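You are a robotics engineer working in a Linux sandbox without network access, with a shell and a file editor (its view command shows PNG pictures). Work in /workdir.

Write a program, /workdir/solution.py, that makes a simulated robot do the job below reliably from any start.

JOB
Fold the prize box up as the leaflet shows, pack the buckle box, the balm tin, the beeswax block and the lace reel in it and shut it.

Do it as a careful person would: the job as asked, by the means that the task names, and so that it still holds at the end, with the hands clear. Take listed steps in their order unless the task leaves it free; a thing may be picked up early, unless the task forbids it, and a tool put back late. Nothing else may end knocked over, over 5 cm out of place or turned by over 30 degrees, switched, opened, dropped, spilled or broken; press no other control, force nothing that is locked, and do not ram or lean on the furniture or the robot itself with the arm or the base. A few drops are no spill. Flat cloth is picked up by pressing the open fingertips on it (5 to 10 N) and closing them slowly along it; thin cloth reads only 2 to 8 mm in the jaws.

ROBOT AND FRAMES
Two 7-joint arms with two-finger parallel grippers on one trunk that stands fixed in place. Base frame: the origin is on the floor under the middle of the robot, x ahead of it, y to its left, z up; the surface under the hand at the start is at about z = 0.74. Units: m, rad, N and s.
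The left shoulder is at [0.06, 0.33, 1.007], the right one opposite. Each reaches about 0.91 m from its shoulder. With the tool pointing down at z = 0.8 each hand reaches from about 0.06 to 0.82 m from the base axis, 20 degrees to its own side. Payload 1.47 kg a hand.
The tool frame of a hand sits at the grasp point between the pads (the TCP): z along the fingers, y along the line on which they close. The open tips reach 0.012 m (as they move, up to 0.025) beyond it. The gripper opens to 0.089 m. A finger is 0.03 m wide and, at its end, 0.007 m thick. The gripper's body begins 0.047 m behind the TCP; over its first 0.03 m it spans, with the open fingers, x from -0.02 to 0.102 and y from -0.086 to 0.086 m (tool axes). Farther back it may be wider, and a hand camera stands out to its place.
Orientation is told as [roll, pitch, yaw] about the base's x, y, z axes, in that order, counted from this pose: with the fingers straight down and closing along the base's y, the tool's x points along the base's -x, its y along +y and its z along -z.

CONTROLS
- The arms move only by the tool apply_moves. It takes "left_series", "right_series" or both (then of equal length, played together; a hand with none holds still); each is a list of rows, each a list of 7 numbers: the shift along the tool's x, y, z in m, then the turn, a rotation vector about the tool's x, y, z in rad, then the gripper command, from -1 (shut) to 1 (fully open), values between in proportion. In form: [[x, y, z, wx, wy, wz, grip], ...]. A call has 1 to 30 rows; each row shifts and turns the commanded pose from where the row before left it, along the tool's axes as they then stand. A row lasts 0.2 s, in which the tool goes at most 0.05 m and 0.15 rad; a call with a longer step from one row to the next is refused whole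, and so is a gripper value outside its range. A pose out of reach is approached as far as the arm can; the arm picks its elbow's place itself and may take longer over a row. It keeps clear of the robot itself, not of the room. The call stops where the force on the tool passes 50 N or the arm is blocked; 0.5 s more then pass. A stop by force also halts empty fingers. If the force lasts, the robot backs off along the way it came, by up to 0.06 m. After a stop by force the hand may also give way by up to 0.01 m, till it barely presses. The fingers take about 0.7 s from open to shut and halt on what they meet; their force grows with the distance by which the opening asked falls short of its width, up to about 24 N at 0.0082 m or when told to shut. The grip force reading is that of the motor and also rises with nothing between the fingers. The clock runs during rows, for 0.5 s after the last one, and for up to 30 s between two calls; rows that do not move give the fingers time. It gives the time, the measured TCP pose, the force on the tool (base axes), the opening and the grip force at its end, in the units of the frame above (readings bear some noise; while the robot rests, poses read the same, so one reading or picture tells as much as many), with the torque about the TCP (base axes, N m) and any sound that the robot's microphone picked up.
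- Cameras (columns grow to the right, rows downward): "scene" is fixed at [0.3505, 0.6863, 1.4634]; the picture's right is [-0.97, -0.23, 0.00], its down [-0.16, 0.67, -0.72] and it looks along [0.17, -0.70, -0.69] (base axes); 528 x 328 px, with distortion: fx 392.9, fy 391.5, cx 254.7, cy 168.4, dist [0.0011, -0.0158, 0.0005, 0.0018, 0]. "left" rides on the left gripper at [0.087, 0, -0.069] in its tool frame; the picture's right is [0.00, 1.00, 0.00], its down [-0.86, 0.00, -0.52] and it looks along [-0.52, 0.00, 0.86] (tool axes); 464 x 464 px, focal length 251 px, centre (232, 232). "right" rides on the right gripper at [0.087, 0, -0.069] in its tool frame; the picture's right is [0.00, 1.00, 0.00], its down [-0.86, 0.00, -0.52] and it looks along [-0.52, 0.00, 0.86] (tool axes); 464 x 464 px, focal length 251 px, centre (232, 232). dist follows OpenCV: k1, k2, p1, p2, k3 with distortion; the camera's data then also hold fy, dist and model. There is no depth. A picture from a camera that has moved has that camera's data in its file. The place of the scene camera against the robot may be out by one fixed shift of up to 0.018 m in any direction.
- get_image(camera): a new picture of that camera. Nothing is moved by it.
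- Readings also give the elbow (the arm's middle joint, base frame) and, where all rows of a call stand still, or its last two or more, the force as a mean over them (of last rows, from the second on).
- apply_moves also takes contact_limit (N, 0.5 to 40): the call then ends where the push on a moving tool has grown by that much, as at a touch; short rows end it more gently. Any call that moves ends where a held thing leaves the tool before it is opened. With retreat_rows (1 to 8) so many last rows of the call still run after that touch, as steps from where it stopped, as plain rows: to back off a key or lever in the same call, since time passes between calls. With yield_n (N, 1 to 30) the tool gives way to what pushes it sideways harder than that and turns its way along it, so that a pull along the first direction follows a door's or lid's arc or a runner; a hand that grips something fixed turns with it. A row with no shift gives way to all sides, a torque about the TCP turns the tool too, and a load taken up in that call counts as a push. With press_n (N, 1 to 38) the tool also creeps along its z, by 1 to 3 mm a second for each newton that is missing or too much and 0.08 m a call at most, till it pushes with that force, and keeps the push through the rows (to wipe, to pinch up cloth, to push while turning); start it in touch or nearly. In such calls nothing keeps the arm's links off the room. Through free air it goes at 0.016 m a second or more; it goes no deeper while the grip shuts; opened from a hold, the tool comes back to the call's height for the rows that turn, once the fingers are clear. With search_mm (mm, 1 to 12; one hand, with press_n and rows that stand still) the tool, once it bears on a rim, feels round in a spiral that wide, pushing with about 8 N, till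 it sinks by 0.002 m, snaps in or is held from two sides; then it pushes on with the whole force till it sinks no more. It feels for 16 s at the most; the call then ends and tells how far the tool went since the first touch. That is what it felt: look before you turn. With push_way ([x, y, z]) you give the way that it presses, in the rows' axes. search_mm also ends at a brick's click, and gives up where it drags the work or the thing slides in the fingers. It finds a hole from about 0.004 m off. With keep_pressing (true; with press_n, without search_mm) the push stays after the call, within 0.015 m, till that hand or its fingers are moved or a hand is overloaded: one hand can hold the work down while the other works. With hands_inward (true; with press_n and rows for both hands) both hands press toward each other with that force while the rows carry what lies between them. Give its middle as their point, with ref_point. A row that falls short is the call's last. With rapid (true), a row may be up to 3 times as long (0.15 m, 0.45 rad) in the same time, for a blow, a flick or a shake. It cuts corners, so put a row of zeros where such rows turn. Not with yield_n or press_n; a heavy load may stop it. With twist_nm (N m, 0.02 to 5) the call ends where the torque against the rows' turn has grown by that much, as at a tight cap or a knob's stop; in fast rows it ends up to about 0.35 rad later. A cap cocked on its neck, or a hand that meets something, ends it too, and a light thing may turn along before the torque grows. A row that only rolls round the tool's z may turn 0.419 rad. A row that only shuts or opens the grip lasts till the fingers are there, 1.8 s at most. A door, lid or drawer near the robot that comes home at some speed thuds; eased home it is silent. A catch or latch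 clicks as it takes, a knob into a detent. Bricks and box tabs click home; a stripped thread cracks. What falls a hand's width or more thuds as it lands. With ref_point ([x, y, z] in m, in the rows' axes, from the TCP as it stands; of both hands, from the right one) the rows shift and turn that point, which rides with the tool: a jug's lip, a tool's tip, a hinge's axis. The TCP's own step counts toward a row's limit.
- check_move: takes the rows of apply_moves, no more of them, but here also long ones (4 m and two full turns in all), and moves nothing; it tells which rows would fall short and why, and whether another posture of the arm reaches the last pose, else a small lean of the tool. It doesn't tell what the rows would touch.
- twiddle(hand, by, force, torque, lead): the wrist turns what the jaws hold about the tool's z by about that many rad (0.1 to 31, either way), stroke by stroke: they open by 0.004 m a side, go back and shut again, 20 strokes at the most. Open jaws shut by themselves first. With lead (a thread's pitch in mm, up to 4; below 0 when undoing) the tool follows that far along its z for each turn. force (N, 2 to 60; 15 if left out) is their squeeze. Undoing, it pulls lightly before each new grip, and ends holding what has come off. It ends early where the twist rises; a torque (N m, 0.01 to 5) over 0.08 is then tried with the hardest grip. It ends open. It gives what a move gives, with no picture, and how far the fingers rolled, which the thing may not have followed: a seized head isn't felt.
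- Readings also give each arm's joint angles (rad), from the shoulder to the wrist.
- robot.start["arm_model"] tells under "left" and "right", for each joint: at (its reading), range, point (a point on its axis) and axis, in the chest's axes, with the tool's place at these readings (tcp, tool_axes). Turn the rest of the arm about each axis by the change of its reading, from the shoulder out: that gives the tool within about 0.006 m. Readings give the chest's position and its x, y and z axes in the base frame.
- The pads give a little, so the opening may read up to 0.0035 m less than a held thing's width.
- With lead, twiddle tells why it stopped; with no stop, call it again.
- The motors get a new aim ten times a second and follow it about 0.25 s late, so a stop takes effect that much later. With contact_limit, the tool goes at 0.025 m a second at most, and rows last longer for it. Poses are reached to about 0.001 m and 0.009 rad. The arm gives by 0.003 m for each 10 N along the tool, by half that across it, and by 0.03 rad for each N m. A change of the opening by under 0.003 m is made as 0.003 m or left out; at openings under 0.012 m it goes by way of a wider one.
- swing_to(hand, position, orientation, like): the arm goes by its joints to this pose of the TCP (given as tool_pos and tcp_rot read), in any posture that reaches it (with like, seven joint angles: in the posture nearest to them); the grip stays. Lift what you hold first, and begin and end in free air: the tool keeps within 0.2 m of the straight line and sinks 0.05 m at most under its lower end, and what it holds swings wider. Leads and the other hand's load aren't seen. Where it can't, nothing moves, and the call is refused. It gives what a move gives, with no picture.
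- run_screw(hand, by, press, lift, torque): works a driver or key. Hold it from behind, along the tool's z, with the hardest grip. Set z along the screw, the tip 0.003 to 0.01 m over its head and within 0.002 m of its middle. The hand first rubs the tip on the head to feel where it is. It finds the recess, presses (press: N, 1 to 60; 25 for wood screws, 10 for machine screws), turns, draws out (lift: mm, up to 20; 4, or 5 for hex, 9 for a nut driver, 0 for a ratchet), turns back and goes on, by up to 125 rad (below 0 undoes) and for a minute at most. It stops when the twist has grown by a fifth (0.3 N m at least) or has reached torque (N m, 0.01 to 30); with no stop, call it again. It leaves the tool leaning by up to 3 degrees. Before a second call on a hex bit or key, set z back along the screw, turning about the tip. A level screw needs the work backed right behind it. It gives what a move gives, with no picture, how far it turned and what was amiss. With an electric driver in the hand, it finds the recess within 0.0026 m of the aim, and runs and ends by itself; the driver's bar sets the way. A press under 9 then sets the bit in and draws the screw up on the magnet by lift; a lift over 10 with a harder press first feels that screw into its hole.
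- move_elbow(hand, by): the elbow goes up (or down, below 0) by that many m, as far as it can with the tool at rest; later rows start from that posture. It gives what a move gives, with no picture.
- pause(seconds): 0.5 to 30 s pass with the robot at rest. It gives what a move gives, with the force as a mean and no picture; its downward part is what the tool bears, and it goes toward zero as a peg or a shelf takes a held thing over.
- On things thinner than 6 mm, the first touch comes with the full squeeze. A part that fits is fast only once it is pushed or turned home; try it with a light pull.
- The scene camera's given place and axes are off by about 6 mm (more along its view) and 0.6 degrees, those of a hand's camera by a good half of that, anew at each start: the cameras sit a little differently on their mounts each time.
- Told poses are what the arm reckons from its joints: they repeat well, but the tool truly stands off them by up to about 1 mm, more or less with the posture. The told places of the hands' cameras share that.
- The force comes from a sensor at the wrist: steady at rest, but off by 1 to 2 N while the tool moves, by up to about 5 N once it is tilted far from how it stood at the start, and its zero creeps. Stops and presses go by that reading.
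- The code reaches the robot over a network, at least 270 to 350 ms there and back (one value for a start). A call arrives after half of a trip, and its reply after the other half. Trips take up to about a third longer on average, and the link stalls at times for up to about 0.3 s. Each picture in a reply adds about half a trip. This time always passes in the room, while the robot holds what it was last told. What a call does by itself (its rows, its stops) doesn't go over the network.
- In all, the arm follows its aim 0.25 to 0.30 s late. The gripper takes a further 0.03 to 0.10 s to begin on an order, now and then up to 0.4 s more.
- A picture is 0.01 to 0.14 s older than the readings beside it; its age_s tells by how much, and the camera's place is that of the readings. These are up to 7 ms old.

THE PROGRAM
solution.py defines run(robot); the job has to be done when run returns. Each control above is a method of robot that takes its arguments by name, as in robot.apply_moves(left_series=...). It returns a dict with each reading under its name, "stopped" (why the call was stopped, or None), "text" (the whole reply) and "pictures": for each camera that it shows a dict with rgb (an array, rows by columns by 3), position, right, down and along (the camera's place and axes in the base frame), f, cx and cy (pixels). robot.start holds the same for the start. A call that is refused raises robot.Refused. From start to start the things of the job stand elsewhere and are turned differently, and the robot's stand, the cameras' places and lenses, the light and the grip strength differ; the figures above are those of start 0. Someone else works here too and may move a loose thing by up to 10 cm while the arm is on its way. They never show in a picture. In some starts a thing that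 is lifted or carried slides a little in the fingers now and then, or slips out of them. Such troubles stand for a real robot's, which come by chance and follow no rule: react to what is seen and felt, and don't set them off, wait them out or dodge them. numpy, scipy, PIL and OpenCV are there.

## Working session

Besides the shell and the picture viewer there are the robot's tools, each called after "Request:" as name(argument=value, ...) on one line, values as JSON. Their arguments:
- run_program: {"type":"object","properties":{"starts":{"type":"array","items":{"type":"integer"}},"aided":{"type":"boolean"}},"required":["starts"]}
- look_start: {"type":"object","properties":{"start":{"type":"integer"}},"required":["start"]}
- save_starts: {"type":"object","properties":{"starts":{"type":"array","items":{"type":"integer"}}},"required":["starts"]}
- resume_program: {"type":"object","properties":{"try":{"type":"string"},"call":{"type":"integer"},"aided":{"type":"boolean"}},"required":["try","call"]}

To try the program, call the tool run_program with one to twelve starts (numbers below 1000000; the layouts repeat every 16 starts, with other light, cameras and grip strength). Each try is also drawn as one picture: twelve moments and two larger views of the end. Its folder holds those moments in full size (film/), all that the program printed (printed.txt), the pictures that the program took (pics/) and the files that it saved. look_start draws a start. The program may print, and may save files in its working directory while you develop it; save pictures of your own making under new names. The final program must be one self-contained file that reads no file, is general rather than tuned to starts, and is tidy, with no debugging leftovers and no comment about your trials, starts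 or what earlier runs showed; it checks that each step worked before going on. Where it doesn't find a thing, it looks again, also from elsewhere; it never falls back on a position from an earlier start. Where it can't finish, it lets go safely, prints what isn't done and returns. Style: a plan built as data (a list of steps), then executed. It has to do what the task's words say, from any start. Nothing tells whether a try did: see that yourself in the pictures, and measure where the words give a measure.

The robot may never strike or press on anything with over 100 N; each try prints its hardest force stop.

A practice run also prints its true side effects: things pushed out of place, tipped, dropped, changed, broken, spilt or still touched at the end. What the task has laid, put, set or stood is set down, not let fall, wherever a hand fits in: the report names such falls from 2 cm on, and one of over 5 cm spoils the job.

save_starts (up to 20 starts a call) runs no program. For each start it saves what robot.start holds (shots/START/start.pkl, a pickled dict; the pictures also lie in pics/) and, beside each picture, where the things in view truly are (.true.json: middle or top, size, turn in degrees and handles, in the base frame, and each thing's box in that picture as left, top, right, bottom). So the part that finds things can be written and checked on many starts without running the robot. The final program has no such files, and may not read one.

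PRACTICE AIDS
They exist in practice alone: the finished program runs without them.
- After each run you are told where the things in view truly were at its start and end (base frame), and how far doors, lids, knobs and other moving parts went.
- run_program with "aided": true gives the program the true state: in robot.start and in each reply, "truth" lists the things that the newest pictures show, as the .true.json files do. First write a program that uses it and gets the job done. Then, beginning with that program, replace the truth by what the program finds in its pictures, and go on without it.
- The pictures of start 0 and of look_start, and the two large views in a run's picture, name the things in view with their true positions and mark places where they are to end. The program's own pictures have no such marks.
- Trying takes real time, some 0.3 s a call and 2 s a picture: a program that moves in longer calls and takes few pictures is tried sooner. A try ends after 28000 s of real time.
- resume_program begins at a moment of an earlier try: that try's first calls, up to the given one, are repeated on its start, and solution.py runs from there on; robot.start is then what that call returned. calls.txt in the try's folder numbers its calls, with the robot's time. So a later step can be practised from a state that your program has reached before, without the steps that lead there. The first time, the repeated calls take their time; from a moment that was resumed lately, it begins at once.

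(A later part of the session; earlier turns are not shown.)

Request:
run_program(starts=[72,73,74,75,76,77,78,79,80,81,82,83], aided=true)

```text
start 72: the program ran to its end; ended at 1172 s after 486 calls; force stops 0; side effects: pz buckle was dropped, not set down; buckle box was let fall 6 cm into its place; picture: runs/067_start72/film.png
truly, at the start (base frame, m): prize box middle [0.566, -0.111, 0.741], turned -171.0 degrees; buckle box middle [0.703, 0.243, 0.762], turned -172.0 degrees; prize box inside top [0.566, -0.112, 0.743], turned -171.0 degrees; balm tin middle [0.688, 0.352, 0.762], turned -172.0 degrees; beeswax block middle [0.589, 0.338, 0.761], turned -172.0 degrees; lace reel middle [0.604, 0.229, 0.762], turned -172.0 degrees; prize box right side middle [0.451, -0.128, 0.741], turned to 0.0 degrees (shut 90.0, open 0.0); prize box right front ear middle [0.436, -0.027, 0.741], turned to -0.0 degrees (shut 90.0, open 0.0); prize box right back ear middle [0.467, -0.228, 0.741], turned to 0.0 degrees (shut 90.0, open 0.0); prize box front wall middle [0.551, -0.011, 0.741], turned to -0.0 degrees (shut 90.0, open 0.0); prize box wall top middle [0.547, 0.017, 0.741], turned to -0.0 degrees (shut 90.0, open 0.0); prize box back wall middle [0.582, -0.211, 0.741], turned to -0.0 degrees (shut 90.0, open 0.0); prize box inner wall middle [0.542, 0.044, 0.741], turned to -0.0 degrees (shut 90.0, open 0.0); prize box right lid wing middle [0.492, -0.325, 0.741], turned to 0.0 degrees (shut 90.0, open 0.0); prize box left side middle [0.681, -0.093, 0.741], turned to 0.0 degrees (shut 90.0, open 0.0); prize box lid middle [0.596, -0.306, 0.741], turned to 0.0 degrees (shut 90.0, open 0.0)
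truly, at the end (base frame, m): prize box middle [0.492, -0.052, 0.741], turned -179.0 degrees; buckle box middle [0.537, -0.02, 0.766], turned 175.0 degrees; prize box inside top [0.492, -0.054, 0.743], turned -179.0 degrees; balm tin middle [0.688, 0.352, 0.762], turned -172.0 degrees; beeswax block middle [0.589, 0.338, 0.761], turned -172.0 degrees; lace reel middle [0.604, 0.229, 0.762], turned -172.0 degrees; prize box lid flap middle [0.494, -0.28, 0.871], turned to 73.3 degrees (shut 90.0, open 0.0); prize box lid middle [0.494, -0.227, 0.811], turned to -0.5 degrees (shut 90.0, open 0.0); prize box right lid wing middle [0.408, -0.22, 0.828], turned to 92.6 degrees (shut 90.0, open 0.0); prize box left lid wing middle [0.58, -0.218, 0.828], turned to 92.0 degrees (shut 90.0, open 0.0); small prize board middle [0.647, 0.286, 0.746], turned -172.0 degrees; prize box wall top middle [0.491, 0.022, 0.791], turned to 89.1 degrees (shut 90.0, open 0.0); prize box back wall middle [0.493, -0.149, 0.756], turned to 35.4 degrees (shut 90.0, open 0.0); prize box front wall middle [0.491, 0.025, 0.766], turned to 89.4 degrees (shut 90.0, open 0.0); prize box right back ear middle [0.428, -0.129, 0.766], turned to 84.6 degrees (shut 90.0, open 0.0); prize box inner wall middle [0.491, 0.018, 0.767], turned to 90.1 degrees (shut 90.0, open 0.0)
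truly, parts that move: prize box right side turns from 90 (shut) to 0 (open) degrees: 0 at the start, 0 to 153 on the way, 89.3 at the end; prize box right front ear turns from 90 (shut) to 0 (open) degrees: -0 at the start, -53.2 to 143.9 on the way, 89.6 at the end; prize box right back ear turns from 90 (shut) to 0 (open) degrees: 0 at the start, -53.2 to 146.4 on the way, 84.6 at the end; prize box front wall turns from 90 (shut) to 0 (open) degrees: -0 at the start, -0 to 90.9 on the way, 89.4 at the end; prize box wall top turns from 90 (shut) to 0 (open) degrees: -0 at the start, -0 to 97.7 on the way, 89.1 at the end; prize box back wall turns from 90 (shut) to 0 (open) degrees: -0 at the start, -0.2 to 89.2 on the way, 35.4 at the end; prize box inner wall turns from 90 (shut) to 0 (open) degrees: -0 at the start, -0.3 to 102 on the way, 90.1 at the end; prize box right lid wing turns from 90 (shut) to 0 (open) degrees: 0 at the start, 0 to 154.8 on the way, 92.6 at the end
  look 18 t=40 [ 514.  -76. -115.] s=0.95/793 err(5.3,-6.7,-0.0)
  look 27 t=62 [511. -66. -96.] s=0.95/923 err(3.0,-7.8,0.2)
pack the buckle box: test drop
pack the buckle box: the buckle box is not to be seen
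pack the buckle box: the buckle box is not to be seen
pack the buckle box: the buckle box is not to be seen
pack the buckle box: the buckle box is not to be seen
pack the buckle box: the buckle box is not to be seen
Not done: pack the buckle box; pack the balm tin; pack the beeswax block; pack the lace reel; shut the lid

start 73: the program ran to its end; ended at 514 s after 187 calls; force stops 0; side effects: none; picture: runs/067_start73/film.png
truly, at the start (base frame, m): prize box middle [0.541, -0.157, 0.741], turned 159.0 degrees; buckle box middle [0.742, 0.161, 0.762], turned 126.0 degrees; prize box inside top [0.541, -0.159, 0.743], turned 159.0 degrees; balm tin middle [0.831, 0.226, 0.762], turned 126.0 degrees; beeswax block middle [0.772, 0.307, 0.761], turned 126.0 degrees; lace reel middle [0.683, 0.242, 0.762], turned 126.0 degrees; prize box right back ear middle [0.397, -0.211, 0.741], turned to 0.0 degrees (shut 90.0, open 0.0); prize box right side middle [0.432, -0.117, 0.741], turned to 0.0 degrees (shut 90.0, open 0.0); prize box back wall middle [0.505, -0.252, 0.741], turned to -0.0 degrees (shut 90.0, open 0.0); prize box right lid wing middle [0.372, -0.308, 0.741], turned to 0.0 degrees (shut 90.0, open 0.0); prize box right front ear middle [0.469, -0.021, 0.741], turned to -0.0 degrees (shut 90.0, open 0.0); prize box lid middle [0.472, -0.342, 0.741], turned to -0.0 degrees (shut 90.0, open 0.0); prize box front wall middle [0.577, -0.063, 0.741], turned to -0.0 degrees (shut 90.0, open 0.0); prize box wall top middle [0.587, -0.037, 0.741], turned to -0.0 degrees (shut 90.0, open 0.0); prize box left back ear middle [0.614, -0.293, 0.741], turned to 0.0 degrees (shut 90.0, open 0.0); prize box left side middle [0.65,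 -0.198, 0.741], turned to 0.0 degrees (shut 90.0, open 0.0)
truly, at the end (base frame, m): prize box middle [0.48, -0.176, 0.742], turned -90.0 degrees; buckle box middle [0.742, 0.161, 0.762], turned 126.0 degrees; prize box inside top [0.482, -0.176, 0.743], turned -90.0 degrees; balm tin middle [0.831, 0.226, 0.762], turned 126.0 degrees; beeswax block middle [0.772, 0.307, 0.761], turned 126.0 degrees; lace reel middle [0.683, 0.242, 0.762], turned 126.0 degrees; prize box left back ear middle [0.557, -0.108, 0.77], turned to 83.4 degrees (shut 90.0, open 0.0); prize box back wall middle [0.581, -0.177, 0.742], turned to -0.0 degrees (shut 90.0, open 0.0); prize box right back ear middle [0.576, -0.282, 0.767], turned to -32.4 degrees (shut 90.0, open 0.0); prize box left side middle [0.48, -0.081, 0.766], turned to 81.2 degrees (shut 90.0, open 0.0); prize box lid middle [0.677, -0.177, 0.742], turned to -0.0 degrees (shut 90.0, open 0.0); prize box right side middle [0.479, -0.267, 0.766], turned to 92.3 degrees (shut 90.0, open 0.0); prize box left lid wing middle [0.681, -0.072, 0.742], turned to 0.1 degrees (shut 90.0, open 0.0); prize box left front ear middle [0.403, -0.109, 0.77], turned to 82.4 degrees (shut 90.0, open 0.0); prize box right lid wing middle [0.68, -0.283, 0.742], turned to 0.0 degrees (shut 90.0, open 0.0); prize box lid flap middle [0.769, -0.178, 0.742], turned to 0.0 degrees (shut 90.0, open 0.0)
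truly, parts that move: prize box right back ear turns from 90 (shut) to 0 (open) degrees: 0 at the start, -59.5 to 0.2 on the way, -32.4 at the end; prize box right side turns from 90 (shut) to 0 (open) degrees: 0 at the start, 0 to 154.9 on the way, 92.3 at the end; prize box back wall turns from 90 (shut) to 0 (open) degrees: -0 at the start, -0.5 to 0.2 on the way, -0 at the end; prize box right lid wing turns from 90 (shut) to 0 (open) degrees: 0 at the start, 0 to 0 on the way, 0 at the end; prize box right front ear turns from 90 (shut) to 0 (open) degrees: -0 at the start, -59.5 to 0.3 on the way, -32.4 at the end; prize box lid turns from 90 (shut) to 0 (open) degrees: -0 at the start, -0 to 0.1 on the way, -0 at the end; prize box front wall turns from 90 (shut) to 0 (open) degrees: -0 at the start, -0 to -0 on the way, 0 at the end; prize box wall top turns from 90 (shut) to 0 (open) degrees: -0 at the start, -0 to 0.1 on the way, 0.1 at the end
  look 126 t=335 [ 475. -179.  -90.] s=0.96/2076 err(1.5,-0.5,0.1) LS=87/87 RFE=-37/-32 LFE=6/81 LBE=84/83
turn in the left ears: not done yet
  look 138 t=370 [ 476. -178.  -90.] s=0.95/1934 err(0.9,-0.5,-0.1) RFE=-39/-32 LFE=-8/81
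turn in the left ears: not done yet
  look 150 t=406 [ 476. -178.  -90.] s=0.93/1968 err(0.5,-0.5,-0.2) RFE=-39/-32 LFE=-8/81
turn in the left ears: not done yet
  look 162 t=441 [ 477. -177.  -90.] s=0.94/1974 err(0.2,-0.7,-0.2) LS=83/82 RFE=-39/-32 LFE=-7/82
turn in the left ears: not done yet
  look 175 t=478 [ 478. -177.  -90.] s=0.94/1933 err(1.3,-0.9,-0.1) LFE=-0/82
turn in the left ears: not done yet
  look 187 t=514 [ 479. -177.  -90.] s=0.95/1952 err(1.2,-0.8,-0.1) RFE=-38/-32 LFE=0/82
turn in the left ears: not done yet
Not done: turn in the left ears; turn in the right ears; roll the front over and lock its tabs; raise the back wall; lay the lid back; fold up the right wing; fold up the left wing; fold up the flap; raise the lid; pack the buckle box; pack the balm tin; pack the beeswax block; pack the lace reel; shut the lid

start 74: the program ran to its end; ended at 1451 s after 585 calls; force stops 0; side effects: pz wax was dropped, not set down; beeswax block was let fall 8 cm into its place; picture: runs/067_start74/film.png
truly, at the start (base frame, m): prize box middle [0.48, -0.256, 0.741], turned -134.0 degrees; buckle box middle [0.504, 0.136, 0.762], turned -96.0 degrees; prize box inside top [0.482, -0.257, 0.743], turned -134.0 degrees; balm tin middle [0.394, 0.147, 0.762], turned -96.0 degrees; beeswax block middle [0.384, 0.047, 0.761], turned -96.0 degrees; lace reel middle [0.494, 0.036, 0.762], turned -96.0 degrees; small prize board middle [0.449, 0.091, 0.746], turned -96.0 degrees; prize box right side middle [0.399, -0.339, 0.741], turned to 0.0 degrees (shut 90.0, open 0.0); prize box right back ear middle [0.472, -0.41, 0.741], turned to 0.0 degrees (shut 90.0, open 0.0); prize box back wall middle [0.553, -0.327, 0.741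], turned to -0.0 degrees (shut 90.0, open 0.0); prize box right front ear middle [0.326, -0.268, 0.741], turned to -0.0 degrees (shut 90.0, open 0.0); prize box front wall middle [0.408, -0.186, 0.741], turned to -0.0 degrees (shut 90.0, open 0.0); prize box wall top middle [0.388, -0.166, 0.741], turned to -0.0 degrees (shut 90.0, open 0.0); prize box left side middle [0.561, -0.173, 0.741], turned to 0.0 degrees (shut 90.0, open 0.0); prize box inner wall middle [0.368, -0.147, 0.741], turned to -0.0 degrees (shut 90.0, open 0.0); prize box right lid wing middle [0.55, -0.472, 0.741], turned to 0.0 degrees (shut 90.0, open 0.0)
truly, at the end (base frame, m): prize box middle [0.401, -0.186, 0.741], turned -180.0 degrees; beeswax block middle [0.363, -0.215, 0.752], turned 0.0 degrees; prize box lid flap middle [0.401, -0.411, 0.873], turned to 73.4 degrees (shut 90.0, open 0.0); prize box lid middle [0.401, -0.36, 0.812], turned to -0.3 degrees (shut 90.0, open 0.0); prize box left lid wing middle [0.487, -0.352, 0.829], turned to 93.3 degrees (shut 90.0, open 0.0); prize box right lid wing middle [0.316, -0.352, 0.829], turned to 94.4 degrees (shut 90.0, open 0.0); small prize board middle [0.46, 0.08, 0.746], turned -96.0 degrees; prize box wall top middle [0.401, -0.112, 0.791], turned to 89.0 degrees (shut 90.0, open 0.0); prize box back wall middle [0.401, -0.282, 0.756], turned to 36.0 degrees (shut 90.0, open 0.0); prize box inner wall middle [0.401, -0.116, 0.767], turned to 90.2 degrees (shut 90.0, open 0.0); prize box right back ear middle [0.337, -0.261, 0.766], turned to 84.6 degrees (shut 90.0, open 0.0); prize box right side middle [0.309, -0.186, 0.766], turned to 89.2 degrees (shut 90.0, open 0.0)
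truly, parts that move: prize box right side turns from 90 (shut) to 0 (open) degrees: 0 at the start, 0 to 155.3 on the way, 89.2 at the end; prize box right back ear turns from 90 (shut) to 0 (open) degrees: 0 at the start, -60.8 to 144.2 on the way, 84.6 at the end; prize box back wall turns from 90 (shut) to 0 (open) degrees: -0 at the start, -0.2 to 89.3 on the way, 36 at the end; prize box right front ear turns from 90 (shut) to 0 (open) degrees: -0 at the start, -60.8 to 144.6 on the way, 89.6 at the end; prize box front wall turns from 90 (shut) to 0 (open) degrees: -0 at the start, -0 to 90.7 on the way, 89.4 at the end; prize box wall top turns from 90 (shut) to 0 (open) degrees: -0 at the start, -0 to 98.1 on the way, 89 at the end; prize box left side turns from 90 (shut) to 0 (open) degrees: 0 at the start, 0 to 154.7 on the way, 89.4 at the end; prize box inner wall turns from 90 (shut) to 0 (open) degrees: -0 at the start, -0 to 101 on the way, 90.2 at the end
pack the buckle box: test drop
pack the balm tin: test drop
pack the balm tin: the balm tin has been moved
pack the beeswax block: test drop
pack the lace reel: test drop
pack the lace reel: the lace reel is not to be seen
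pack the lace reel: the lace reel is not to be seen
pack the lace reel: the lace reel is not to be seen
pack the lace reel: the lace reel is not to be seen
pack the lace reel: the lace reel is not to be seen
Not done: pack the lace reel; shut the lid

start 75: the program ran to its end; ended at 1159 s after 446 calls; force stops 0; side effects: pz buckle was dropped, not set down; buckle box was let fall 6 cm into its place; picture: runs/067_start75/film.png
truly, at the start (base frame, m): prize box middle [0.411, -0.125, 0.741], turned -90.0 degrees; buckle box middle [0.55, 0.165, 0.762], turned -147.0 degrees; prize box inside top [0.412, -0.125, 0.743], turned -90.0 degrees; balm tin middle [0.491, 0.258, 0.762], turned -147.0 degrees; beeswax block middle [0.407, 0.203, 0.761], turned -147.0 degrees; lace reel middle [0.466, 0.111, 0.762], turned -147.0 degrees; prize box back wall middle [0.512, -0.125, 0.741], turned to -0.0 degrees (shut 90.0, open 0.0); small prize board middle [0.481, 0.18, 0.746], turned -147.0 degrees; prize box left side middle [0.41, -0.009, 0.741], turned to 0.0 degrees (shut 90.0, open 0.0); prize box left back ear middle [0.511, -0.009, 0.741], turned to 0.0 degrees (shut 90.0, open 0.0); prize box right side middle [0.411, -0.241, 0.741], turned to 0.0 degrees (shut 90.0, open 0.0); prize box right back ear middle [0.512, -0.241, 0.741], turned to 0.0 degrees (shut 90.0, open 0.0); prize box front wall middle [0.309, -0.125, 0.741], turned to -0.0 degrees (shut 90.0, open 0.0); prize box lid middle [0.608, -0.124, 0.741], turned to 0.0 degrees (shut 90.0, open 0.0); prize box wall top middle [0.282, -0.125, 0.741], turned to -0.0 degrees (shut 90.0, open 0.0); prize box left front ear middle [0.308, -0.009, 0.741], turned to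 -0.0 degrees (shut 90.0, open 0.0)
truly, at the end (base frame, m): prize box middle [0.379, -0.138, 0.741], turned 179.0 degrees; buckle box middle [0.458, -0.026, 0.763], turned -11.0 degrees; prize box inside top [0.379, -0.14, 0.743], turned 179.0 degrees; balm tin middle [0.491, 0.258, 0.762], turned -147.0 degrees; beeswax block middle [0.407, 0.203, 0.761], turned -147.0 degrees; lace reel middle [0.466, 0.111, 0.762], turned -147.0 degrees; prize box lid flap middle [0.375, -0.364, 0.873], turned to 74.2 degrees (shut 90.0, open 0.0); prize box lid middle [0.376, -0.313, 0.812], turned to -0.4 degrees (shut 90.0, open 0.0); prize box right lid wing middle [0.29, -0.303, 0.829], turned to 93.3 degrees (shut 90.0, open 0.0); prize box left lid wing middle [0.462, -0.306, 0.829], turned to 92.1 degrees (shut 90.0, open 0.0); small prize board middle [0.481, 0.18, 0.746], turned -147.0 degrees; prize box wall top middle [0.38, -0.065, 0.791], turned to 87.9 degrees (shut 90.0, open 0.0); prize box back wall middle [0.377, -0.235, 0.756], turned to 36.1 degrees (shut 90.0, open 0.0); prize box front wall middle [0.38, -0.062, 0.766], turned to 89.4 degrees (shut 90.0, open 0.0); prize box right back ear middle [0.313, -0.213, 0.766], turned to 84.5 degrees (shut 90.0, open 0.0); prize box left back ear middle [0.442, -0.215, 0.766], turned to 84.6 degrees (shut 90.0, open 0.0)
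truly, parts that move: prize box back wall turns from 90 (shut) to 0 (open) degrees: -0 at the start, -0 to 89.4 on the way, 36.1 at the end; prize box left side turns from 90 (shut) to 0 (open) degrees: 0 at the start, 0 to 153.9 on the way, 89.2 at the end; prize box left back ear turns from 90 (shut) to 0 (open) degrees: 0 at the start, -56.3 to 145.7 on the way, 84.6 at the end; prize box right side turns from 90 (shut) to 0 (open) degrees: 0 at the start, 0 to 153.7 on the way, 89.1 at the end; prize box right back ear turns from 90 (shut) to 0 (open) degrees: 0 at the start, -55.5 to 142.3 on the way, 84.5 at the end; prize box front wall turns from 90 (shut) to 0 (open) degrees: -0 at the start, -0 to 90.6 on the way, 89.4 at the end; prize box lid turns from 90 (shut) to 0 (open) degrees: 0 at the start, -2.7 to 0 on the way, -0.4 at the end; prize box wall top turns from 90 (shut) to 0 (open) degrees: -0 at the start, -0.4 to 98.2 on the way, 87.9 at the end
pack the buckle box: the buckle box has been moved
pack the buckle box: test drop
pack the buckle box: the buckle box is not to be seen
pack the buckle box: the buckle box is not to be seen
pack the buckle box: the buckle box is not to be seen
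pack the buckle box: the buckle box is not to be seen
Not done: pack the buckle box; pack the balm tin; pack the beeswax block; pack the lace reel; shut the lid

start 76: the program ran to its end; ended at 1297 s after 500 calls; force stops 1, the hardest at 50 N; side effects: none; picture: runs/067_start76/film.png
truly, at the start (base frame, m): prize box middle [0.41, -0.2, 0.741], turned -68.0 degrees; buckle box middle [0.571, 0.085, 0.762], turned 95.0 degrees; prize box inside top [0.412, -0.2, 0.743], turned -68.0 degrees; balm tin middle [0.681, 0.094, 0.762], turned 95.0 degrees; beeswax block middle [0.673, 0.194, 0.761], turned 95.0 degrees; lace reel middle [0.563, 0.185, 0.762], turned 95.0 degrees; prize box back wall middle [0.504, -0.163, 0.741], turned to -0.0 degrees (shut 90.0, open 0.0); prize box front wall middle [0.316, -0.238, 0.741], turned to -0.0 degrees (shut 90.0, open 0.0); prize box right side middle [0.453, -0.309, 0.741], turned to 0.0 degrees (shut 90.0, open 0.0); prize box left side middle [0.368, -0.092, 0.741], turned to 0.0 degrees (shut 90.0, open 0.0); prize box wall top middle [0.29, -0.248, 0.741], turned to -0.0 degrees (shut 90.0, open 0.0); small prize board middle [0.617, 0.139, 0.746], turned 95.0 degrees; prize box right back ear middle [0.547, -0.271, 0.741], turned to 0.0 degrees (shut 90.0, open 0.0); prize box left back ear middle [0.461, -0.056, 0.741], turned to 0.0 degrees (shut 90.0, open 0.0); prize box right front ear middle [0.358, -0.346, 0.741], turned to -0.0 degrees (shut 90.0, open 0.0); prize box left front ear middle [0.272, -0.13, 0.741], turned to -0.0 degrees (shut 90.0, open 0.0)
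truly, at the end (base frame, m): prize box middle [0.393, -0.167, 0.741], turned 180.0 degrees; lace reel middle [0.35, -0.143, 0.753], turned 143.0 degrees; prize box back wall middle [0.393, -0.245, 0.766], turned to 87.2 degrees (shut 90.0, open 0.0); prize box lid middle [0.393, -0.174, 0.794], turned to 89.8 degrees (shut 90.0, open 0.0); prize box left side middle [0.485, -0.167, 0.766], turned to 89.3 degrees (shut 90.0, open 0.0); prize box right lid wing middle [0.308, -0.17, 0.776], turned to 94.3 degrees (shut 90.0, open 0.0); prize box right side middle [0.301, -0.166, 0.766], turned to 89.2 degrees (shut 90.0, open 0.0); prize box wall top middle [0.394, -0.093, 0.791], turned to 86.9 degrees (shut 90.0, open 0.0); prize box front wall middle [0.394, -0.09, 0.766], turned to 89.4 degrees (shut 90.0, open 0.0); small prize board middle [0.617, 0.139, 0.746], turned 95.0 degrees
truly, parts that move: prize box back wall turns from 90 (shut) to 0 (open) degrees: -0 at the start, -0.3 to 90.5 on the way, 87.2 at the end; prize box front wall turns from 90 (shut) to 0 (open) degrees: -0 at the start, -0 to 90.7 on the way, 89.4 at the end; prize box right side turns from 90 (shut) to 0 (open) degrees: 0 at the start, 0 to 153.8 on the way, 89.2 at the end; prize box left side turns from 90 (shut) to 0 (open) degrees: 0 at the start, 0 to 153.4 on the way, 89.3 at the end; prize box wall top turns from 90 (shut) to 0 (open) degrees: -0 at the start, -0.7 to 98.1 on the way, 86.9 at the end; prize box right back ear turns from 90 (shut) to 0 (open) degrees: 0 at the start, -55.8 to 142.8 on the way, 89.4 at the end; prize box left back ear turns from 90 (shut) to 0 (open) degrees: 0 at the start, -54.6 to 145.3 on the way, 89.4 at the end; prize box right front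 ear turns from 90 (shut) to 0 (open) degrees: -0 at the start, -55.9 to 143.5 on the way, 89.6 at the end
roll the front over and lock its tabs: the front slips off the finger
   ! lock_front 455.8 stopped in row 2 (right hand): the force on the tool passed its limit at 50 N (the readings are from after the stop); the commanded pose is now the measured one
roll the front over and lock its tabs: the inner wall does not go home
pack the buckle box: test drop
pack the balm tin: test drop
pack the balm tin: the fingers met something on their way down
pack the beeswax block: test drop
pack the lace reel: test drop

start 77: the program ran to its end; ended at 1063 s after 429 calls; force stops 0; side effects: none; picture: runs/067_start77/film.png
truly, at the start (base frame, m): prize box middle [0.493, -0.141, 0.741], turned -109.0 degrees; buckle box middle [0.765, 0.209, 0.762], turned -105.0 degrees; prize box inside top [0.495, -0.142, 0.743], turned -109.0 degrees; balm tin middle [0.659, 0.237, 0.762], turned -105.0 degrees; beeswax block middle [0.633, 0.141, 0.761], turned -105.0 degrees; lace reel middle [0.739, 0.112, 0.762], turned -105.0 degrees; prize box front wall middle [0.397, -0.108, 0.741], turned to -0.0 degrees (shut 90.0, open 0.0); prize box wall top middle [0.371, -0.099, 0.741], turned to -0.0 degrees (shut 90.0, open 0.0); prize box right side middle [0.455, -0.251, 0.741], turned to 0.0 degrees (shut 90.0, open 0.0); prize box right front ear middle [0.359, -0.218, 0.741], turned to -0.0 degrees (shut 90.0, open 0.0); prize box inner wall middle [0.345, -0.09, 0.741], turned to -0.0 degrees (shut 90.0, open 0.0); prize box back wall middle [0.589, -0.174, 0.741], turned to -0.0 degrees (shut 90.0, open 0.0); prize box left side middle [0.531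, -0.031, 0.741], turned to 0.0 degrees (shut 90.0, open 0.0); prize box left front ear middle [0.434, 0.002, 0.741], turned to -0.0 degrees (shut 90.0, open 0.0); prize box right back ear middle [0.551, -0.284, 0.741], turned to 0.0 degrees (shut 90.0, open 0.0); prize box left back ear middle [0.626, -0.064, 0.741], turned to 0.0 degrees (shut 90.0, open 0.0)
truly, at the end (base frame, m): prize box middle [0.449, -0.133, 0.741], turned 180.0 degrees; buckle box middle [0.484, -0.108, 0.753], turned 0.0 degrees; prize box inside top [0.449, -0.135, 0.743], turned 180.0 degrees; balm tin middle [0.491, -0.167, 0.753], turned -65.0 degrees; beeswax block middle [0.411, -0.167, 0.752], turned 0.0 degrees; lace reel middle [0.404, -0.11, 0.753], turned 155.0 degrees; prize box left back ear middle [0.513, -0.207, 0.766], turned to 89.4 degrees (shut 90.0, open 0.0); prize box back wall middle [0.449, -0.211, 0.766], turned to 87.2 degrees (shut 90.0, open 0.0); prize box lid middle [0.449, -0.141, 0.794], turned to 89.8 degrees (shut 90.0, open 0.0); prize box right back ear middle [0.385, -0.207, 0.766], turned to 89.4 degrees (shut 90.0, open 0.0); prize box left side middle [0.541, -0.134, 0.766], turned to 89.2 degrees (shut 90.0, open 0.0); prize box right lid wing middle [0.363, -0.137, 0.776], turned to 93.8 degrees (shut 90.0, open 0.0); prize box right side middle [0.357, -0.133, 0.766], turned to 89.2 degrees (shut 90.0, open 0.0); prize box wall top middle [0.449, -0.06, 0.791], turned to 86.6 degrees (shut 90.0, open 0.0); prize box inner wall middle [0.449, -0.064, 0.767], turned to 92.5 degrees (shut 90.0, open 0.0); prize box front wall middle [0.449, -0.057, 0.766], turned to 89.4 degrees (shut 90.0, open 0.0)
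truly, parts that move: prize box front wall turns from 90 (shut) to 0 (open) degrees: -0 at the start, -0 to 90.7 on the way, 89.4 at the end; prize box wall top turns from 90 (shut) to 0 (open) degrees: -0 at the start, -0.8 to 98.1 on the way, 86.6 at the end; prize box right side turns from 90 (shut) to 0 (open) degrees: 0 at the start, 0 to 153.8 on the way, 89.2 at the end; prize box right front ear turns from 90 (shut) to 0 (open) degrees: -0 at the start, -56.1 to 145.3 on the way, 89.6 at the end; prize box inner wall turns from 90 (shut) to 0 (open) degrees: -0 at the start, -1.4 to 108.6 on the way, 92.5 at the end; prize box back wall turns from 90 (shut) to 0 (open) degrees: -0 at the start, -0 to 90.5 on the way, 87.2 at the end; prize box left side turns from 90 (shut) to 0 (open) degrees: 0 at the start, 0 to 157 on the way, 89.2 at the end; prize box left front ear turns from 90 (shut) to 0 (open) degrees: -0 at the start, -66.2 to 141 on the way, 89.6 at the end
   ! fold 570.2 stopped in row 4 (left hand): the held thing left the tool; the commanded pose is now the measured one
pack the buckle box: test drop
pack the balm tin: test drop
pack the beeswax block: test drop
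pack the lace reel: test drop

start 78: the program ran to its end; ended at 1185 s after 460 calls; force stops 0; side effects: none; picture: runs/067_start78/film.png
truly, at the start (base frame, m): prize box middle [0.599, -0.127, 0.741], turned 136.0 degrees; buckle box middle [0.624, 0.175, 0.762], turned 47.0 degrees; prize box inside top [0.598, -0.129, 0.743], turned 136.0 degrees; balm tin middle [0.705, 0.1, 0.762], turned 47.0 degrees; beeswax block middle [0.773, 0.174, 0.761], turned 47.0 degrees; lace reel middle [0.692, 0.248, 0.762], turned 47.0 degrees; prize box back wall middle [0.528, -0.2, 0.741], turned to -0.0 degrees (shut 90.0, open 0.0); prize box right back ear middle [0.446, -0.118, 0.741], turned to 0.0 degrees (shut 90.0, open 0.0); prize box lid middle [0.461, -0.269, 0.741], turned to -0.0 degrees (shut 90.0, open 0.0); prize box right lid wing middle [0.383, -0.197, 0.741], turned to 0.0 degrees (shut 90.0, open 0.0); prize box right side middle [0.516, -0.046, 0.741], turned to 0.0 degrees (shut 90.0, open 0.0); prize box left back ear middle [0.612, -0.28, 0.741], turned to 0.0 degrees (shut 90.0, open 0.0); prize box left lid wing middle [0.535, -0.345, 0.741], turned to 0.0 degrees (shut 90.0, open 0.0); prize box left side middle [0.682, -0.208, 0.741], turned to 0.0 degrees (shut 90.0, open 0.0); prize box lid flap middle [0.397, -0.334, 0.741], turned to 0.0 degrees (shut 90.0, open 0.0); prize box front wall middle [0.67, -0.055, 0.741], turned to -0.0 degrees (shut 90.0, open 0.0)
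truly, at the end (base frame, m): lace reel middle [0.442, -0.1, 0.753], turned 96.0 degrees; prize box back wall middle [0.486, -0.201, 0.766], turned to 87.2 degrees (shut 90.0, open 0.0); prize box lid middle [0.486, -0.131, 0.794], turned to 89.7 degrees (shut 90.0, open 0.0); prize box left side middle [0.577, -0.123, 0.766], turned to 89.2 degrees (shut 90.0, open 0.0); prize box right lid wing middle [0.4, -0.127, 0.776], turned to 93.5 degrees (shut 90.0, open 0.0); prize box right side middle [0.394, -0.123, 0.766], turned to 89.2 degrees (shut 90.0, open 0.0); prize box wall top middle [0.486, -0.05, 0.791], turned to 89.2 degrees (shut 90.0, open 0.0); small prize board middle [0.695, 0.17, 0.746], turned 49.0 degrees
truly, parts that move: prize box back wall turns from 90 (shut) to 0 (open) degrees: -0 at the start, -0.1 to 90.5 on the way, 87.2 at the end; prize box right back ear turns from 90 (shut) to 0 (open) degrees: 0 at the start, -53.9 to 144.8 on the way, 89.4 at the end; prize box lid turns from 90 (shut) to 0 (open) degrees: -0 at the start, -2.5 to 89.9 on the way, 89.7 at the end; prize box right lid wing turns from 90 (shut) to 0 (open) degrees: 0 at the start, 0 to 156.3 on the way, 93.5 at the end; prize box right side turns from 90 (shut) to 0 (open) degrees: 0 at the start, 0 to 153.2 on the way, 89.2 at the end; prize box left back ear turns from 90 (shut) to 0 (open) degrees: 0 at the start, -59.1 to 143.5 on the way, 89.4 at the end; prize box left lid wing turns from 90 (shut) to 0 (open) degrees: 0 at the start, 0 to 152.9 on the way, 91.3 at the end; prize box left side turns from 90 (shut) to 0 (open) degrees: 0 at the start, 0 to 154.8 on the way, 89.2 at the end
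  look 19 t=47 [ 569. -117. -180.] s=0.78/967 err(2.1,-6.4,0.0)
  look 31 t=76 [ 526. -107. -126.] s=0.82/801 err(2.2,-8.1,-0.8)
  look 39 t=99 [ 491. -115.  -99.] s=0.89/759 err(0.8,-9.7,0.1)
pack the buckle box: test drop
pack the balm tin: test drop
pack the beeswax block: test drop
pack the lace reel: test drop
  look 457 t=1175 [ 483. -124. -180.] s=0.82/1872 err(2.9,0.6,0.2) BW=75/87 LID=93/90 FL=76/89

start 79: the program ran to its end; ended at 1108 s after 427 calls; force stops 1, the hardest at 50 N; side effects: none; picture: runs/067_start79/film.png
truly, at the start (base frame, m): prize box middle [0.459, -0.035, 0.741], turned -147.0 degrees; buckle box middle [0.631, 0.281, 0.762], turned -144.0 degrees; prize box inside top [0.46, -0.036, 0.743], turned -147.0 degrees; balm tin middle [0.566, 0.37, 0.762], turned -144.0 degrees; beeswax block middle [0.485, 0.311, 0.761], turned -144.0 degrees; lace reel middle [0.55, 0.222, 0.762], turned -144.0 degrees; prize box left side middle [0.557, 0.029, 0.741], turned to 0.0 degrees (shut 90.0, open 0.0); prize box left back ear middle [0.611, -0.056, 0.741], turned to 0.0 degrees (shut 90.0, open 0.0); prize box back wall middle [0.515, -0.12, 0.741], turned to -0.0 degrees (shut 90.0, open 0.0); prize box left front ear middle [0.501, 0.114, 0.741], turned to -0.0 degrees (shut 90.0, open 0.0); prize box front wall middle [0.404, 0.05, 0.741], turned to -0.0 degrees (shut 90.0, open 0.0); prize box wall top middle [0.389, 0.074, 0.741], turned to -0.0 degrees (shut 90.0, open 0.0); prize box left lid wing middle [0.657, -0.145, 0.741], turned to 0.0 degrees (shut 90.0, open 0.0); prize box lid middle [0.567, -0.2, 0.741], turned to 0.0 degrees (shut 90.0, open 0.0); prize box right side middle [0.362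, -0.098, 0.741], turned to 0.0 degrees (shut 90.0, open 0.0); prize box inner wall middle [0.374, 0.097, 0.741], turned to -0.0 degrees (shut 90.0, open 0.0)
truly, at the end (base frame, m): prize box middle [0.378, -0.067, 0.741], turned 180.0 degrees; lace reel middle [0.335, -0.046, 0.753], turned -87.0 degrees; prize box back wall middle [0.377, -0.144, 0.766], turned to 87.2 degrees (shut 90.0, open 0.0); prize box lid middle [0.378, -0.074, 0.794], turned to 90.0 degrees (shut 90.0, open 0.0); prize box left lid wing middle [0.464, -0.07, 0.775], turned to 90.4 degrees (shut 90.0, open 0.0); prize box left side middle [0.469, -0.067, 0.766], turned to 89.2 degrees (shut 90.0, open 0.0); prize box right lid wing middle [0.292, -0.07, 0.775], turned to 94.2 degrees (shut 90.0, open 0.0); prize box right side middle [0.286, -0.067, 0.766], turned to 89.2 degrees (shut 90.0, open 0.0); small prize board middle [0.561, 0.292, 0.746], turned -144.0 degrees; prize box wall top middle [0.378, 0.007, 0.791], turned to 87.9 degrees (shut 90.0, open 0.0); prize box front wall middle [0.378, 0.01, 0.766], turned to 89.4 degrees (shut 90.0, open 0.0); box leaflet middle [0.855, -0.133, 0.873], turned -76.0 degrees
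truly, parts that move: prize box left side turns from 90 (shut) to 0 (open) degrees: 0 at the start, 0 to 153.7 on the way, 89.2 at the end; prize box left back ear turns from 90 (shut) to 0 (open) degrees: 0 at the start, -55.5 to 140.5 on the way, 89.4 at the end; prize box back wall turns from 90 (shut) to 0 (open) degrees: -0 at the start, -0.3 to 90.5 on the way, 87.2 at the end; prize box left front ear turns from 90 (shut) to 0 (open) degrees: -0 at the start, -55.5 to 144.5 on the way, 89.6 at the end; prize box front wall turns from 90 (shut) to 0 (open) degrees: -0 at the start, -0 to 90.7 on the way, 89.4 at the end; prize box wall top turns from 90 (shut) to 0 (open) degrees: -0 at the start, -0.9 to 98.1 on the way, 87.9 at the end; prize box left lid wing turns from 90 (shut) to 0 (open) degrees: 0 at the start, 0 to 151.8 on the way, 90.4 at the end; prize box lid turns from 90 (shut) to 0 (open) degrees: 0 at the start, -2.6 to 90.1 on the way, 90 at the end
   ! lock_front 379.0 stopped in row 2 (left hand): the force on the tool passed its limit at 50 N (the readings are from after the stop); the commanded pose is now the measured one
   ! fold 594.5 stopped in row 3 (left hand): the held thing left the tool; the commanded pose is now the measured one
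pack the buckle box: test drop
pack the balm tin: test drop
pack the beeswax block: test drop
pack the lace reel: test drop

start 80: the program ran to its end; ended at 1060 s after 429 calls; force stops 0; side effects: none; picture: runs/067_start80/film.png
truly, at the start (base frame, m): prize box middle [0.533, -0.099, 0.741], turned -129.0 degrees; buckle box middle [0.447, 0.22, 0.762], turned 69.0 degrees; prize box inside top [0.534, -0.1, 0.743], turned -129.0 degrees; balm tin middle [0.55, 0.18, 0.762], turned 69.0 degrees; beeswax block middle [0.586, 0.273, 0.761], turned 69.0 degrees; lace reel middle [0.483, 0.313, 0.762], turned 69.0 degrees; prize box back wall middle [0.611, -0.163, 0.741], turned to -0.0 degrees (shut 90.0, open 0.0); prize box right back ear middle [0.537, -0.253, 0.741], turned to 0.0 degrees (shut 90.0, open 0.0); prize box lid middle [0.686, -0.224, 0.741], turned to 0.0 degrees (shut 90.0, open 0.0); prize box right side middle [0.459, -0.189, 0.741], turned to 0.0 degrees (shut 90.0, open 0.0); prize box right lid wing middle [0.621, -0.308, 0.741], turned to 0.0 degrees (shut 90.0, open 0.0); prize box left back ear middle [0.684, -0.073, 0.741], turned to 0.0 degrees (shut 90.0, open 0.0); prize box left lid wing middle [0.755, -0.144, 0.741], turned to 0.0 degrees (shut 90.0, open 0.0); prize box left side middle [0.606, -0.009, 0.741], turned to 0.0 degrees (shut 90.0, open 0.0); small prize board middle [0.512, 0.248, 0.746], turned 69.0 degrees; prize box front wall middle [0.454, -0.035, 0.741], turned to -0.0 degrees (shut 90.0, open 0.0)
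truly, at the end (base frame, m): lace reel middle [0.36, -0.054, 0.753], turned 117.0 degrees; prize box back wall middle [0.406, -0.158, 0.766], turned to 87.2 degrees (shut 90.0, open 0.0); prize box lid middle [0.406, -0.087, 0.794], turned to 90.2 degrees (shut 90.0, open 0.0); prize box left side middle [0.497, -0.08, 0.766], turned to 89.9 degrees (shut 90.0, open 0.0); small prize board middle [0.512, 0.248, 0.746], turned 69.0 degrees; prize box right lid wing middle [0.32, -0.084, 0.775], turned to 94.2 degrees (shut 90.0, open 0.0); prize box right side middle [0.314, -0.08, 0.766], turned to 89.2 degrees (shut 90.0, open 0.0); prize box wall top middle [0.406, -0.006, 0.791], turned to 88.8 degrees (shut 90.0, open 0.0); prize box front wall middle [0.406, -0.003, 0.766], turned to 89.4 degrees (shut 90.0, open 0.0)
truly, parts that move: prize box back wall turns from 90 (shut) to 0 (open) degrees: -0 at the start, -0.3 to 90.5 on the way, 87.2 at the end; prize box right back ear turns from 90 (shut) to 0 (open) degrees: 0 at the start, -58.9 to 145 on the way, 89.4 at the end; prize box lid turns from 90 (shut) to 0 (open) degrees: 0 at the start, -3 to 90.4 on the way, 90.2 at the end; prize box right side turns from 90 (shut) to 0 (open) degrees: 0 at the start, 0 to 154.7 on the way, 89.2 at the end; prize box right lid wing turns from 90 (shut) to 0 (open) degrees: 0 at the start, 0 to 157.4 on the way, 94.2 at the end; prize box left back ear turns from 90 (shut) to 0 (open) degrees: 0 at the start, -60.8 to 148.7 on the way, 89.4 at the end; prize box left lid wing turns from 90 (shut) to 0 (open) degrees: 0 at the start, 0 to 155.5 on the way, 92.9 at the end; prize box left side turns from 90 (shut) to 0 (open) degrees: 0 at the start, 0 to 155.3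 on the way, 89.9 at the end
pack the buckle box: test drop
pack the balm tin: test drop
pack the beeswax block: test drop
pack the lace reel: test drop
  look 426 t=1050 [ 405.  -85. -180.] s=0.84/2396 err(1.4,4.9,-0.1) BW=94/87 LID=78/90 FL=78/89

start 81: the program ran to its end; ended at 1099 s after 436 calls; force stops 0; side effects: none; picture: runs/067_start81/film.png
truly, at the start (base frame, m): prize box middle [0.475, -0.101, 0.741], turned -73.0 degrees; buckle box middle [0.593, 0.257, 0.762], turned -73.0 degrees; prize box inside top [0.477, -0.101, 0.743], turned -73.0 degrees; balm tin middle [0.488, 0.224, 0.762], turned -73.0 degrees; beeswax block middle [0.518, 0.128, 0.761], turned -73.0 degrees; lace reel middle [0.623, 0.162, 0.762], turned -73.0 degrees; prize box front wall middle [0.378, -0.131, 0.741], turned to -0.0 degrees (shut 90.0, open 0.0); prize box wall top middle [0.352, -0.139, 0.741], turned to -0.0 degrees (shut 90.0, open 0.0); prize box left side middle [0.441, 0.01, 0.741], turned to 0.0 degrees (shut 90.0, open 0.0); prize box back wall middle [0.572, -0.071, 0.741], turned to -0.0 degrees (shut 90.0, open 0.0); prize box right side middle [0.51, -0.212, 0.741], turned to 0.0 degrees (shut 90.0, open 0.0); prize box inner wall middle [0.326, -0.148, 0.741], turned to -0.0 degrees (shut 90.0, open 0.0); prize box left front ear middle [0.343, -0.021, 0.741], turned to -0.0 degrees (shut 90.0, open 0.0); prize box right front ear middle [0.412, -0.242, 0.741], turned to -0.0 degrees (shut 90.0, open 0.0); prize box left back ear middle [0.537, 0.04, 0.741], turned to 0.0 degrees (shut 90.0, open 0.0); prize box right back ear middle [0.606, -0.182, 0.741], turned to 0.0 degrees (shut 90.0, open 0.0)
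truly, at the end (base frame, m): prize box middle [0.455, -0.12, 0.741], turned -180.0 degrees; lace reel middle [0.41, -0.096, 0.753], turned -20.0 degrees; prize box back wall middle [0.456, -0.198, 0.766], turned to 87.2 degrees (shut 90.0, open 0.0); prize box lid middle [0.455, -0.128, 0.794], turned to 89.9 degrees (shut 90.0, open 0.0); prize box left side middle [0.547, -0.12, 0.766], turned to 90.1 degrees (shut 90.0, open 0.0); small prize board middle [0.561, 0.194, 0.746], turned -73.0 degrees; prize box right lid wing middle [0.37, -0.124, 0.776], turned to 94.0 degrees (shut 90.0, open 0.0); prize box right side middle [0.364, -0.121, 0.766], turned to 89.4 degrees (shut 90.0, open 0.0); prize box wall top middle [0.455, -0.047, 0.791], turned to 88.5 degrees (shut 90.0, open 0.0); prize box front wall middle [0.455, -0.043, 0.766], turned to 89.4 degrees (shut 90.0, open 0.0)
truly, parts that move: prize box front wall turns from 90 (shut) to 0 (open) degrees: -0 at the start, -0 to 90.8 on the way, 89.4 at the end; prize box wall top turns from 90 (shut) to 0 (open) degrees: -0 at the start, -0.8 to 98 on the way, 88.5 at the end; prize box left side turns from 90 (shut) to 0 (open) degrees: 0 at the start, 0 to 157 on the way, 90.1 at the end; prize box back wall turns from 90 (shut) to 0 (open) degrees: -0 at the start, -0 to 90.5 on the way, 87.2 at the end; prize box right side turns from 90 (shut) to 0 (open) degrees: 0 at the start, 0 to 155.4 on the way, 89.4 at the end; prize box inner wall turns from 90 (shut) to 0 (open) degrees: -0 at the start, -1.4 to 101.4 on the way, 90.7 at the end; prize box left front ear turns from 90 (shut) to 0 (open) degrees: -0 at the start, -66.2 to 142 on the way, 89.6 at the end; prize box right front ear turns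 from 90 (shut) to 0 (open) degrees: -0 at the start, -61.3 to 142.1 on the way, 89.6 at the end
  look 16 t=34 [ 463. -118.  -87.] s=0.87/905 err(-1.2,-6.5,0.3)
pack the buckle box: test drop
pack the balm tin: test drop
pack the beeswax block: test drop
pack the lace reel: test drop

start 82: the program ran to its end; ended at 1294 s after 525 calls; force stops 0; side effects: pz balm was dropped, not set down; balm tin was let fall 8 cm into its place; picture: runs/067_start82/film.png
truly, at the start (base frame, m): prize box middle [0.481, -0.194, 0.741], turned -109.0 degrees; buckle box middle [0.438, 0.113, 0.762], turned 73.0 degrees; prize box inside top [0.483, -0.194, 0.743], turned -109.0 degrees; balm tin middle [0.543, 0.081, 0.762], turned 73.0 degrees; beeswax block middle [0.572, 0.177, 0.761], turned 73.0 degrees; lace reel middle [0.467, 0.209, 0.762], turned 73.0 degrees; prize box right back ear middle [0.539, -0.336, 0.741], turned to 0.0 degrees (shut 90.0, open 0.0); small prize board middle [0.5, 0.147, 0.746], turned 73.0 degrees; prize box right lid wing middle [0.636, -0.359, 0.741], turned to 0.0 degrees (shut 90.0, open 0.0); prize box back wall middle [0.577, -0.227, 0.741], turned to -0.0 degrees (shut 90.0, open 0.0); prize box lid middle [0.668, -0.258, 0.741], turned to 0.0 degrees (shut 90.0, open 0.0); prize box right side middle [0.443, -0.303, 0.741], turned to 0.0 degrees (shut 90.0, open 0.0); prize box lid flap middle [0.754, -0.288, 0.741], turned to 0.0 degrees (shut 90.0, open 0.0); prize box left back ear middle [0.614, -0.117, 0.741], turned to 0.0 degrees (shut 90.0, open 0.0); prize box left lid wing middle [0.705, -0.159, 0.741], turned to 0.0 degrees (shut 90.0, open 0.0); prize box right front ear middle [0.347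, -0.27, 0.741], turned to -0.0 degrees (shut 90.0, open 0.0)
truly, at the end (base frame, m): prize box middle [0.407, -0.189, 0.741], turned 179.0 degrees; balm tin middle [0.482, -0.034, 0.75], turned -14.0 degrees; beeswax block middle [0.572, 0.177, 0.761], turned 73.0 degrees; lace reel middle [0.467, 0.209, 0.762], turned 73.0 degrees; prize box lid flap middle [0.403, -0.415, 0.872], turned to 74.2 degrees (shut 90.0, open 0.0); prize box lid middle [0.404, -0.364, 0.812], turned to -0.4 degrees (shut 90.0, open 0.0); prize box left lid wing middle [0.49, -0.357, 0.829], turned to 93.1 degrees (shut 90.0, open 0.0); prize box right lid wing middle [0.318, -0.354, 0.829], turned to 93.4 degrees (shut 90.0, open 0.0); small prize board middle [0.5, 0.147, 0.746], turned 73.0 degrees; prize box back wall middle [0.405, -0.286, 0.756], turned to 35.8 degrees (shut 90.0, open 0.0); prize box right back ear middle [0.341, -0.264, 0.766], turned to 84.5 degrees (shut 90.0, open 0.0); prize box right side middle [0.315, -0.187, 0.766], turned to 89.1 degrees (shut 90.0, open 0.0); blue t-shirt middle [0.632, -0.769, 0.772], its own corners (two of the hem, then the upper outer ends) [[0.711, -0.765, 0.741], [0.639, -0.773, 0.741], [0.583, -0.671, 0.741], [0.687, -0.846, 0.741]], the middle of its top edge [0.548, -0.747, 0.745], 20% lying open
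truly, parts that move: prize box right back ear turns from 90 (shut) to 0 (open) degrees: 0 at the start, -53.8 to 142.2 on the way, 84.5 at the end; prize box right lid wing turns from 90 (shut) to 0 (open) degrees: 0 at the start, 0 to 156.1 on the way, 93.4 at the end; prize box back wall turns from 90 (shut) to 0 (open) degrees: -0 at the start, -0.2 to 89.2 on the way, 35.8 at the end; prize box lid turns from 90 (shut) to 0 (open) degrees: 0 at the start, -3.1 to 0.1 on the way, -0.4 at the end; prize box right side turns from 90 (shut) to 0 (open) degrees: 0 at the start, 0 to 153.2 on the way, 89.1 at the end; prize box lid flap turns from 90 (shut) to 0 (open) degrees: 0 at the start, 0 to 125.7 on the way, 74.2 at the end; prize box left back ear turns from 90 (shut) to 0 (open) degrees: 0 at the start, -62.5 to 146.4 on the way, 84.8 at the end; prize box left lid wing turns from 90 (shut) to 0 (open) degrees: 0 at the start, 0 to 156 on the way, 93.1 at the end
  look 20 t=41 [ 124. -328.    1.] s=0.77/392 err(206.3,-285.1,97.7)
  look 22 t=47 [ 442. -159.  -97.] s=0.66/426 err(0.1,10.0,0.1)
  look 24 t=53 [ 442. -154.  -97.] s=0.45/1230 err(-5.1,9.3,0.4)
  look 33 t=77 [ 123. -278. -176.] s=0.68/288 err(157.0,-292.5,-79.1)
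fold up the left side: the box is not to be made out
pack the buckle box: test drop
pack the balm tin: test drop
pack the balm tin: the balm tin is not to be seen
pack the balm tin: the balm tin is not to be seen
pack the balm tin: the balm tin is not to be seen
pack the balm tin: the balm tin is not to be seen
pack the balm tin: the balm tin is not to be seen
Not done: pack the balm tin; pack the beeswax block; pack the lace reel; shut the lid

start 83: the program ran to its end; ended at 1085 s after 449 calls; force stops 0; side effects: none; picture: runs/067_start83/film.png
truly, at the start (base frame, m): prize box middle [0.57, -0.238, 0.741], turned -166.0 degrees; buckle box middle [0.661, 0.116, 0.762], turned -180.0 degrees; prize box inside top [0.571, -0.24, 0.743], turned -166.0 degrees; balm tin middle [0.661, 0.226, 0.762], turned -180.0 degrees; beeswax block middle [0.561, 0.226, 0.761], turned -180.0 degrees; lace reel middle [0.561, 0.116, 0.762], turned -180.0 degrees; prize box right front ear middle [0.433, -0.167, 0.741], turned to -0.0 degrees (shut 90.0, open 0.0); prize box right side middle [0.458, -0.267, 0.741], turned to 0.0 degrees (shut 90.0, open 0.0); prize box front wall middle [0.545, -0.14, 0.741], turned to -0.0 degrees (shut 90.0, open 0.0); prize box wall top middle [0.538, -0.113, 0.741], turned to -0.0 degrees (shut 90.0, open 0.0); prize box inner wall middle [0.532, -0.086, 0.741], turned to -0.0 degrees (shut 90.0, open 0.0); small prize board middle [0.611, 0.166, 0.746], turned -180.0 degrees; prize box right back ear middle [0.482, -0.364, 0.741], turned to 0.0 degrees (shut 90.0, open 0.0); prize box back wall middle [0.595, -0.336, 0.741], turned to -0.0 degrees (shut 90.0, open 0.0); prize box left front ear middle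 [0.658, -0.11, 0.741], turned to -0.0 degrees (shut 90.0, open 0.0); prize box left side middle [0.683, -0.21, 0.741], turned to 0.0 degrees (shut 90.0, open 0.0)
truly, at the end (base frame, m): prize box middle [0.447, -0.15, 0.741], turned 180.0 degrees; lace reel middle [0.403, -0.124, 0.753], turned -136.0 degrees; prize box back wall middle [0.447, -0.228, 0.766], turned to 87.2 degrees (shut 90.0, open 0.0); prize box lid middle [0.447, -0.157, 0.795], turned to 89.5 degrees (shut 90.0, open 0.0); prize box left lid wing middle [0.533, -0.154, 0.776], turned to 92.8 degrees (shut 90.0, open 0.0); prize box left side middle [0.539, -0.151, 0.766], turned to 90.1 degrees (shut 90.0, open 0.0); prize box right lid wing middle [0.361, -0.152, 0.776], turned to 92.7 degrees (shut 90.0, open 0.0); small prize board middle [0.611, 0.166, 0.746], turned -180.0 degrees; prize box right side middle [0.356, -0.149, 0.766], turned to 89.1 degrees (shut 90.0, open 0.0); prize box wall top middle [0.448, -0.076, 0.791], turned to 88.1 degrees (shut 90.0, open 0.0); prize box front wall middle [0.448, -0.073, 0.766], turned to 89.4 degrees (shut 90.0, open 0.0)
truly, parts that move: prize box right front ear turns from 90 (shut) to 0 (open) degrees: -0 at the start, -52.2 to 138.8 on the way, 89.6 at the end; prize box right side turns from 90 (shut) to 0 (open) degrees: 0 at the start, 0 to 152.8 on the way, 89.1 at the end; prize box front wall turns from 90 (shut) to 0 (open) degrees: -0 at the start, -0 to 90.8 on the way, 89.4 at the end; prize box wall top turns from 90 (shut) to 0 (open) degrees: -0 at the start, -1.1 to 98 on the way, 88.1 at the end; prize box inner wall turns from 90 (shut) to 0 (open) degrees: -0 at the start, -1.6 to 105.3 on the way, 91.1 at the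 end; prize box right back ear turns from 90 (shut) to 0 (open) degrees: 0 at the start, -52.2 to 142.6 on the way, 89.4 at the end; prize box back wall turns from 90 (shut) to 0 (open) degrees: -0 at the start, -0.2 to 90.5 on the way, 87.2 at the end; prize box left front ear turns from 90 (shut) to 0 (open) degrees: -0 at the start, -58.7 to 144.4 on the way, 89.6 at the end
pack the buckle box: test drop
pack the balm tin: test drop
pack the beeswax block: test drop
pack the lace reel: test drop
```

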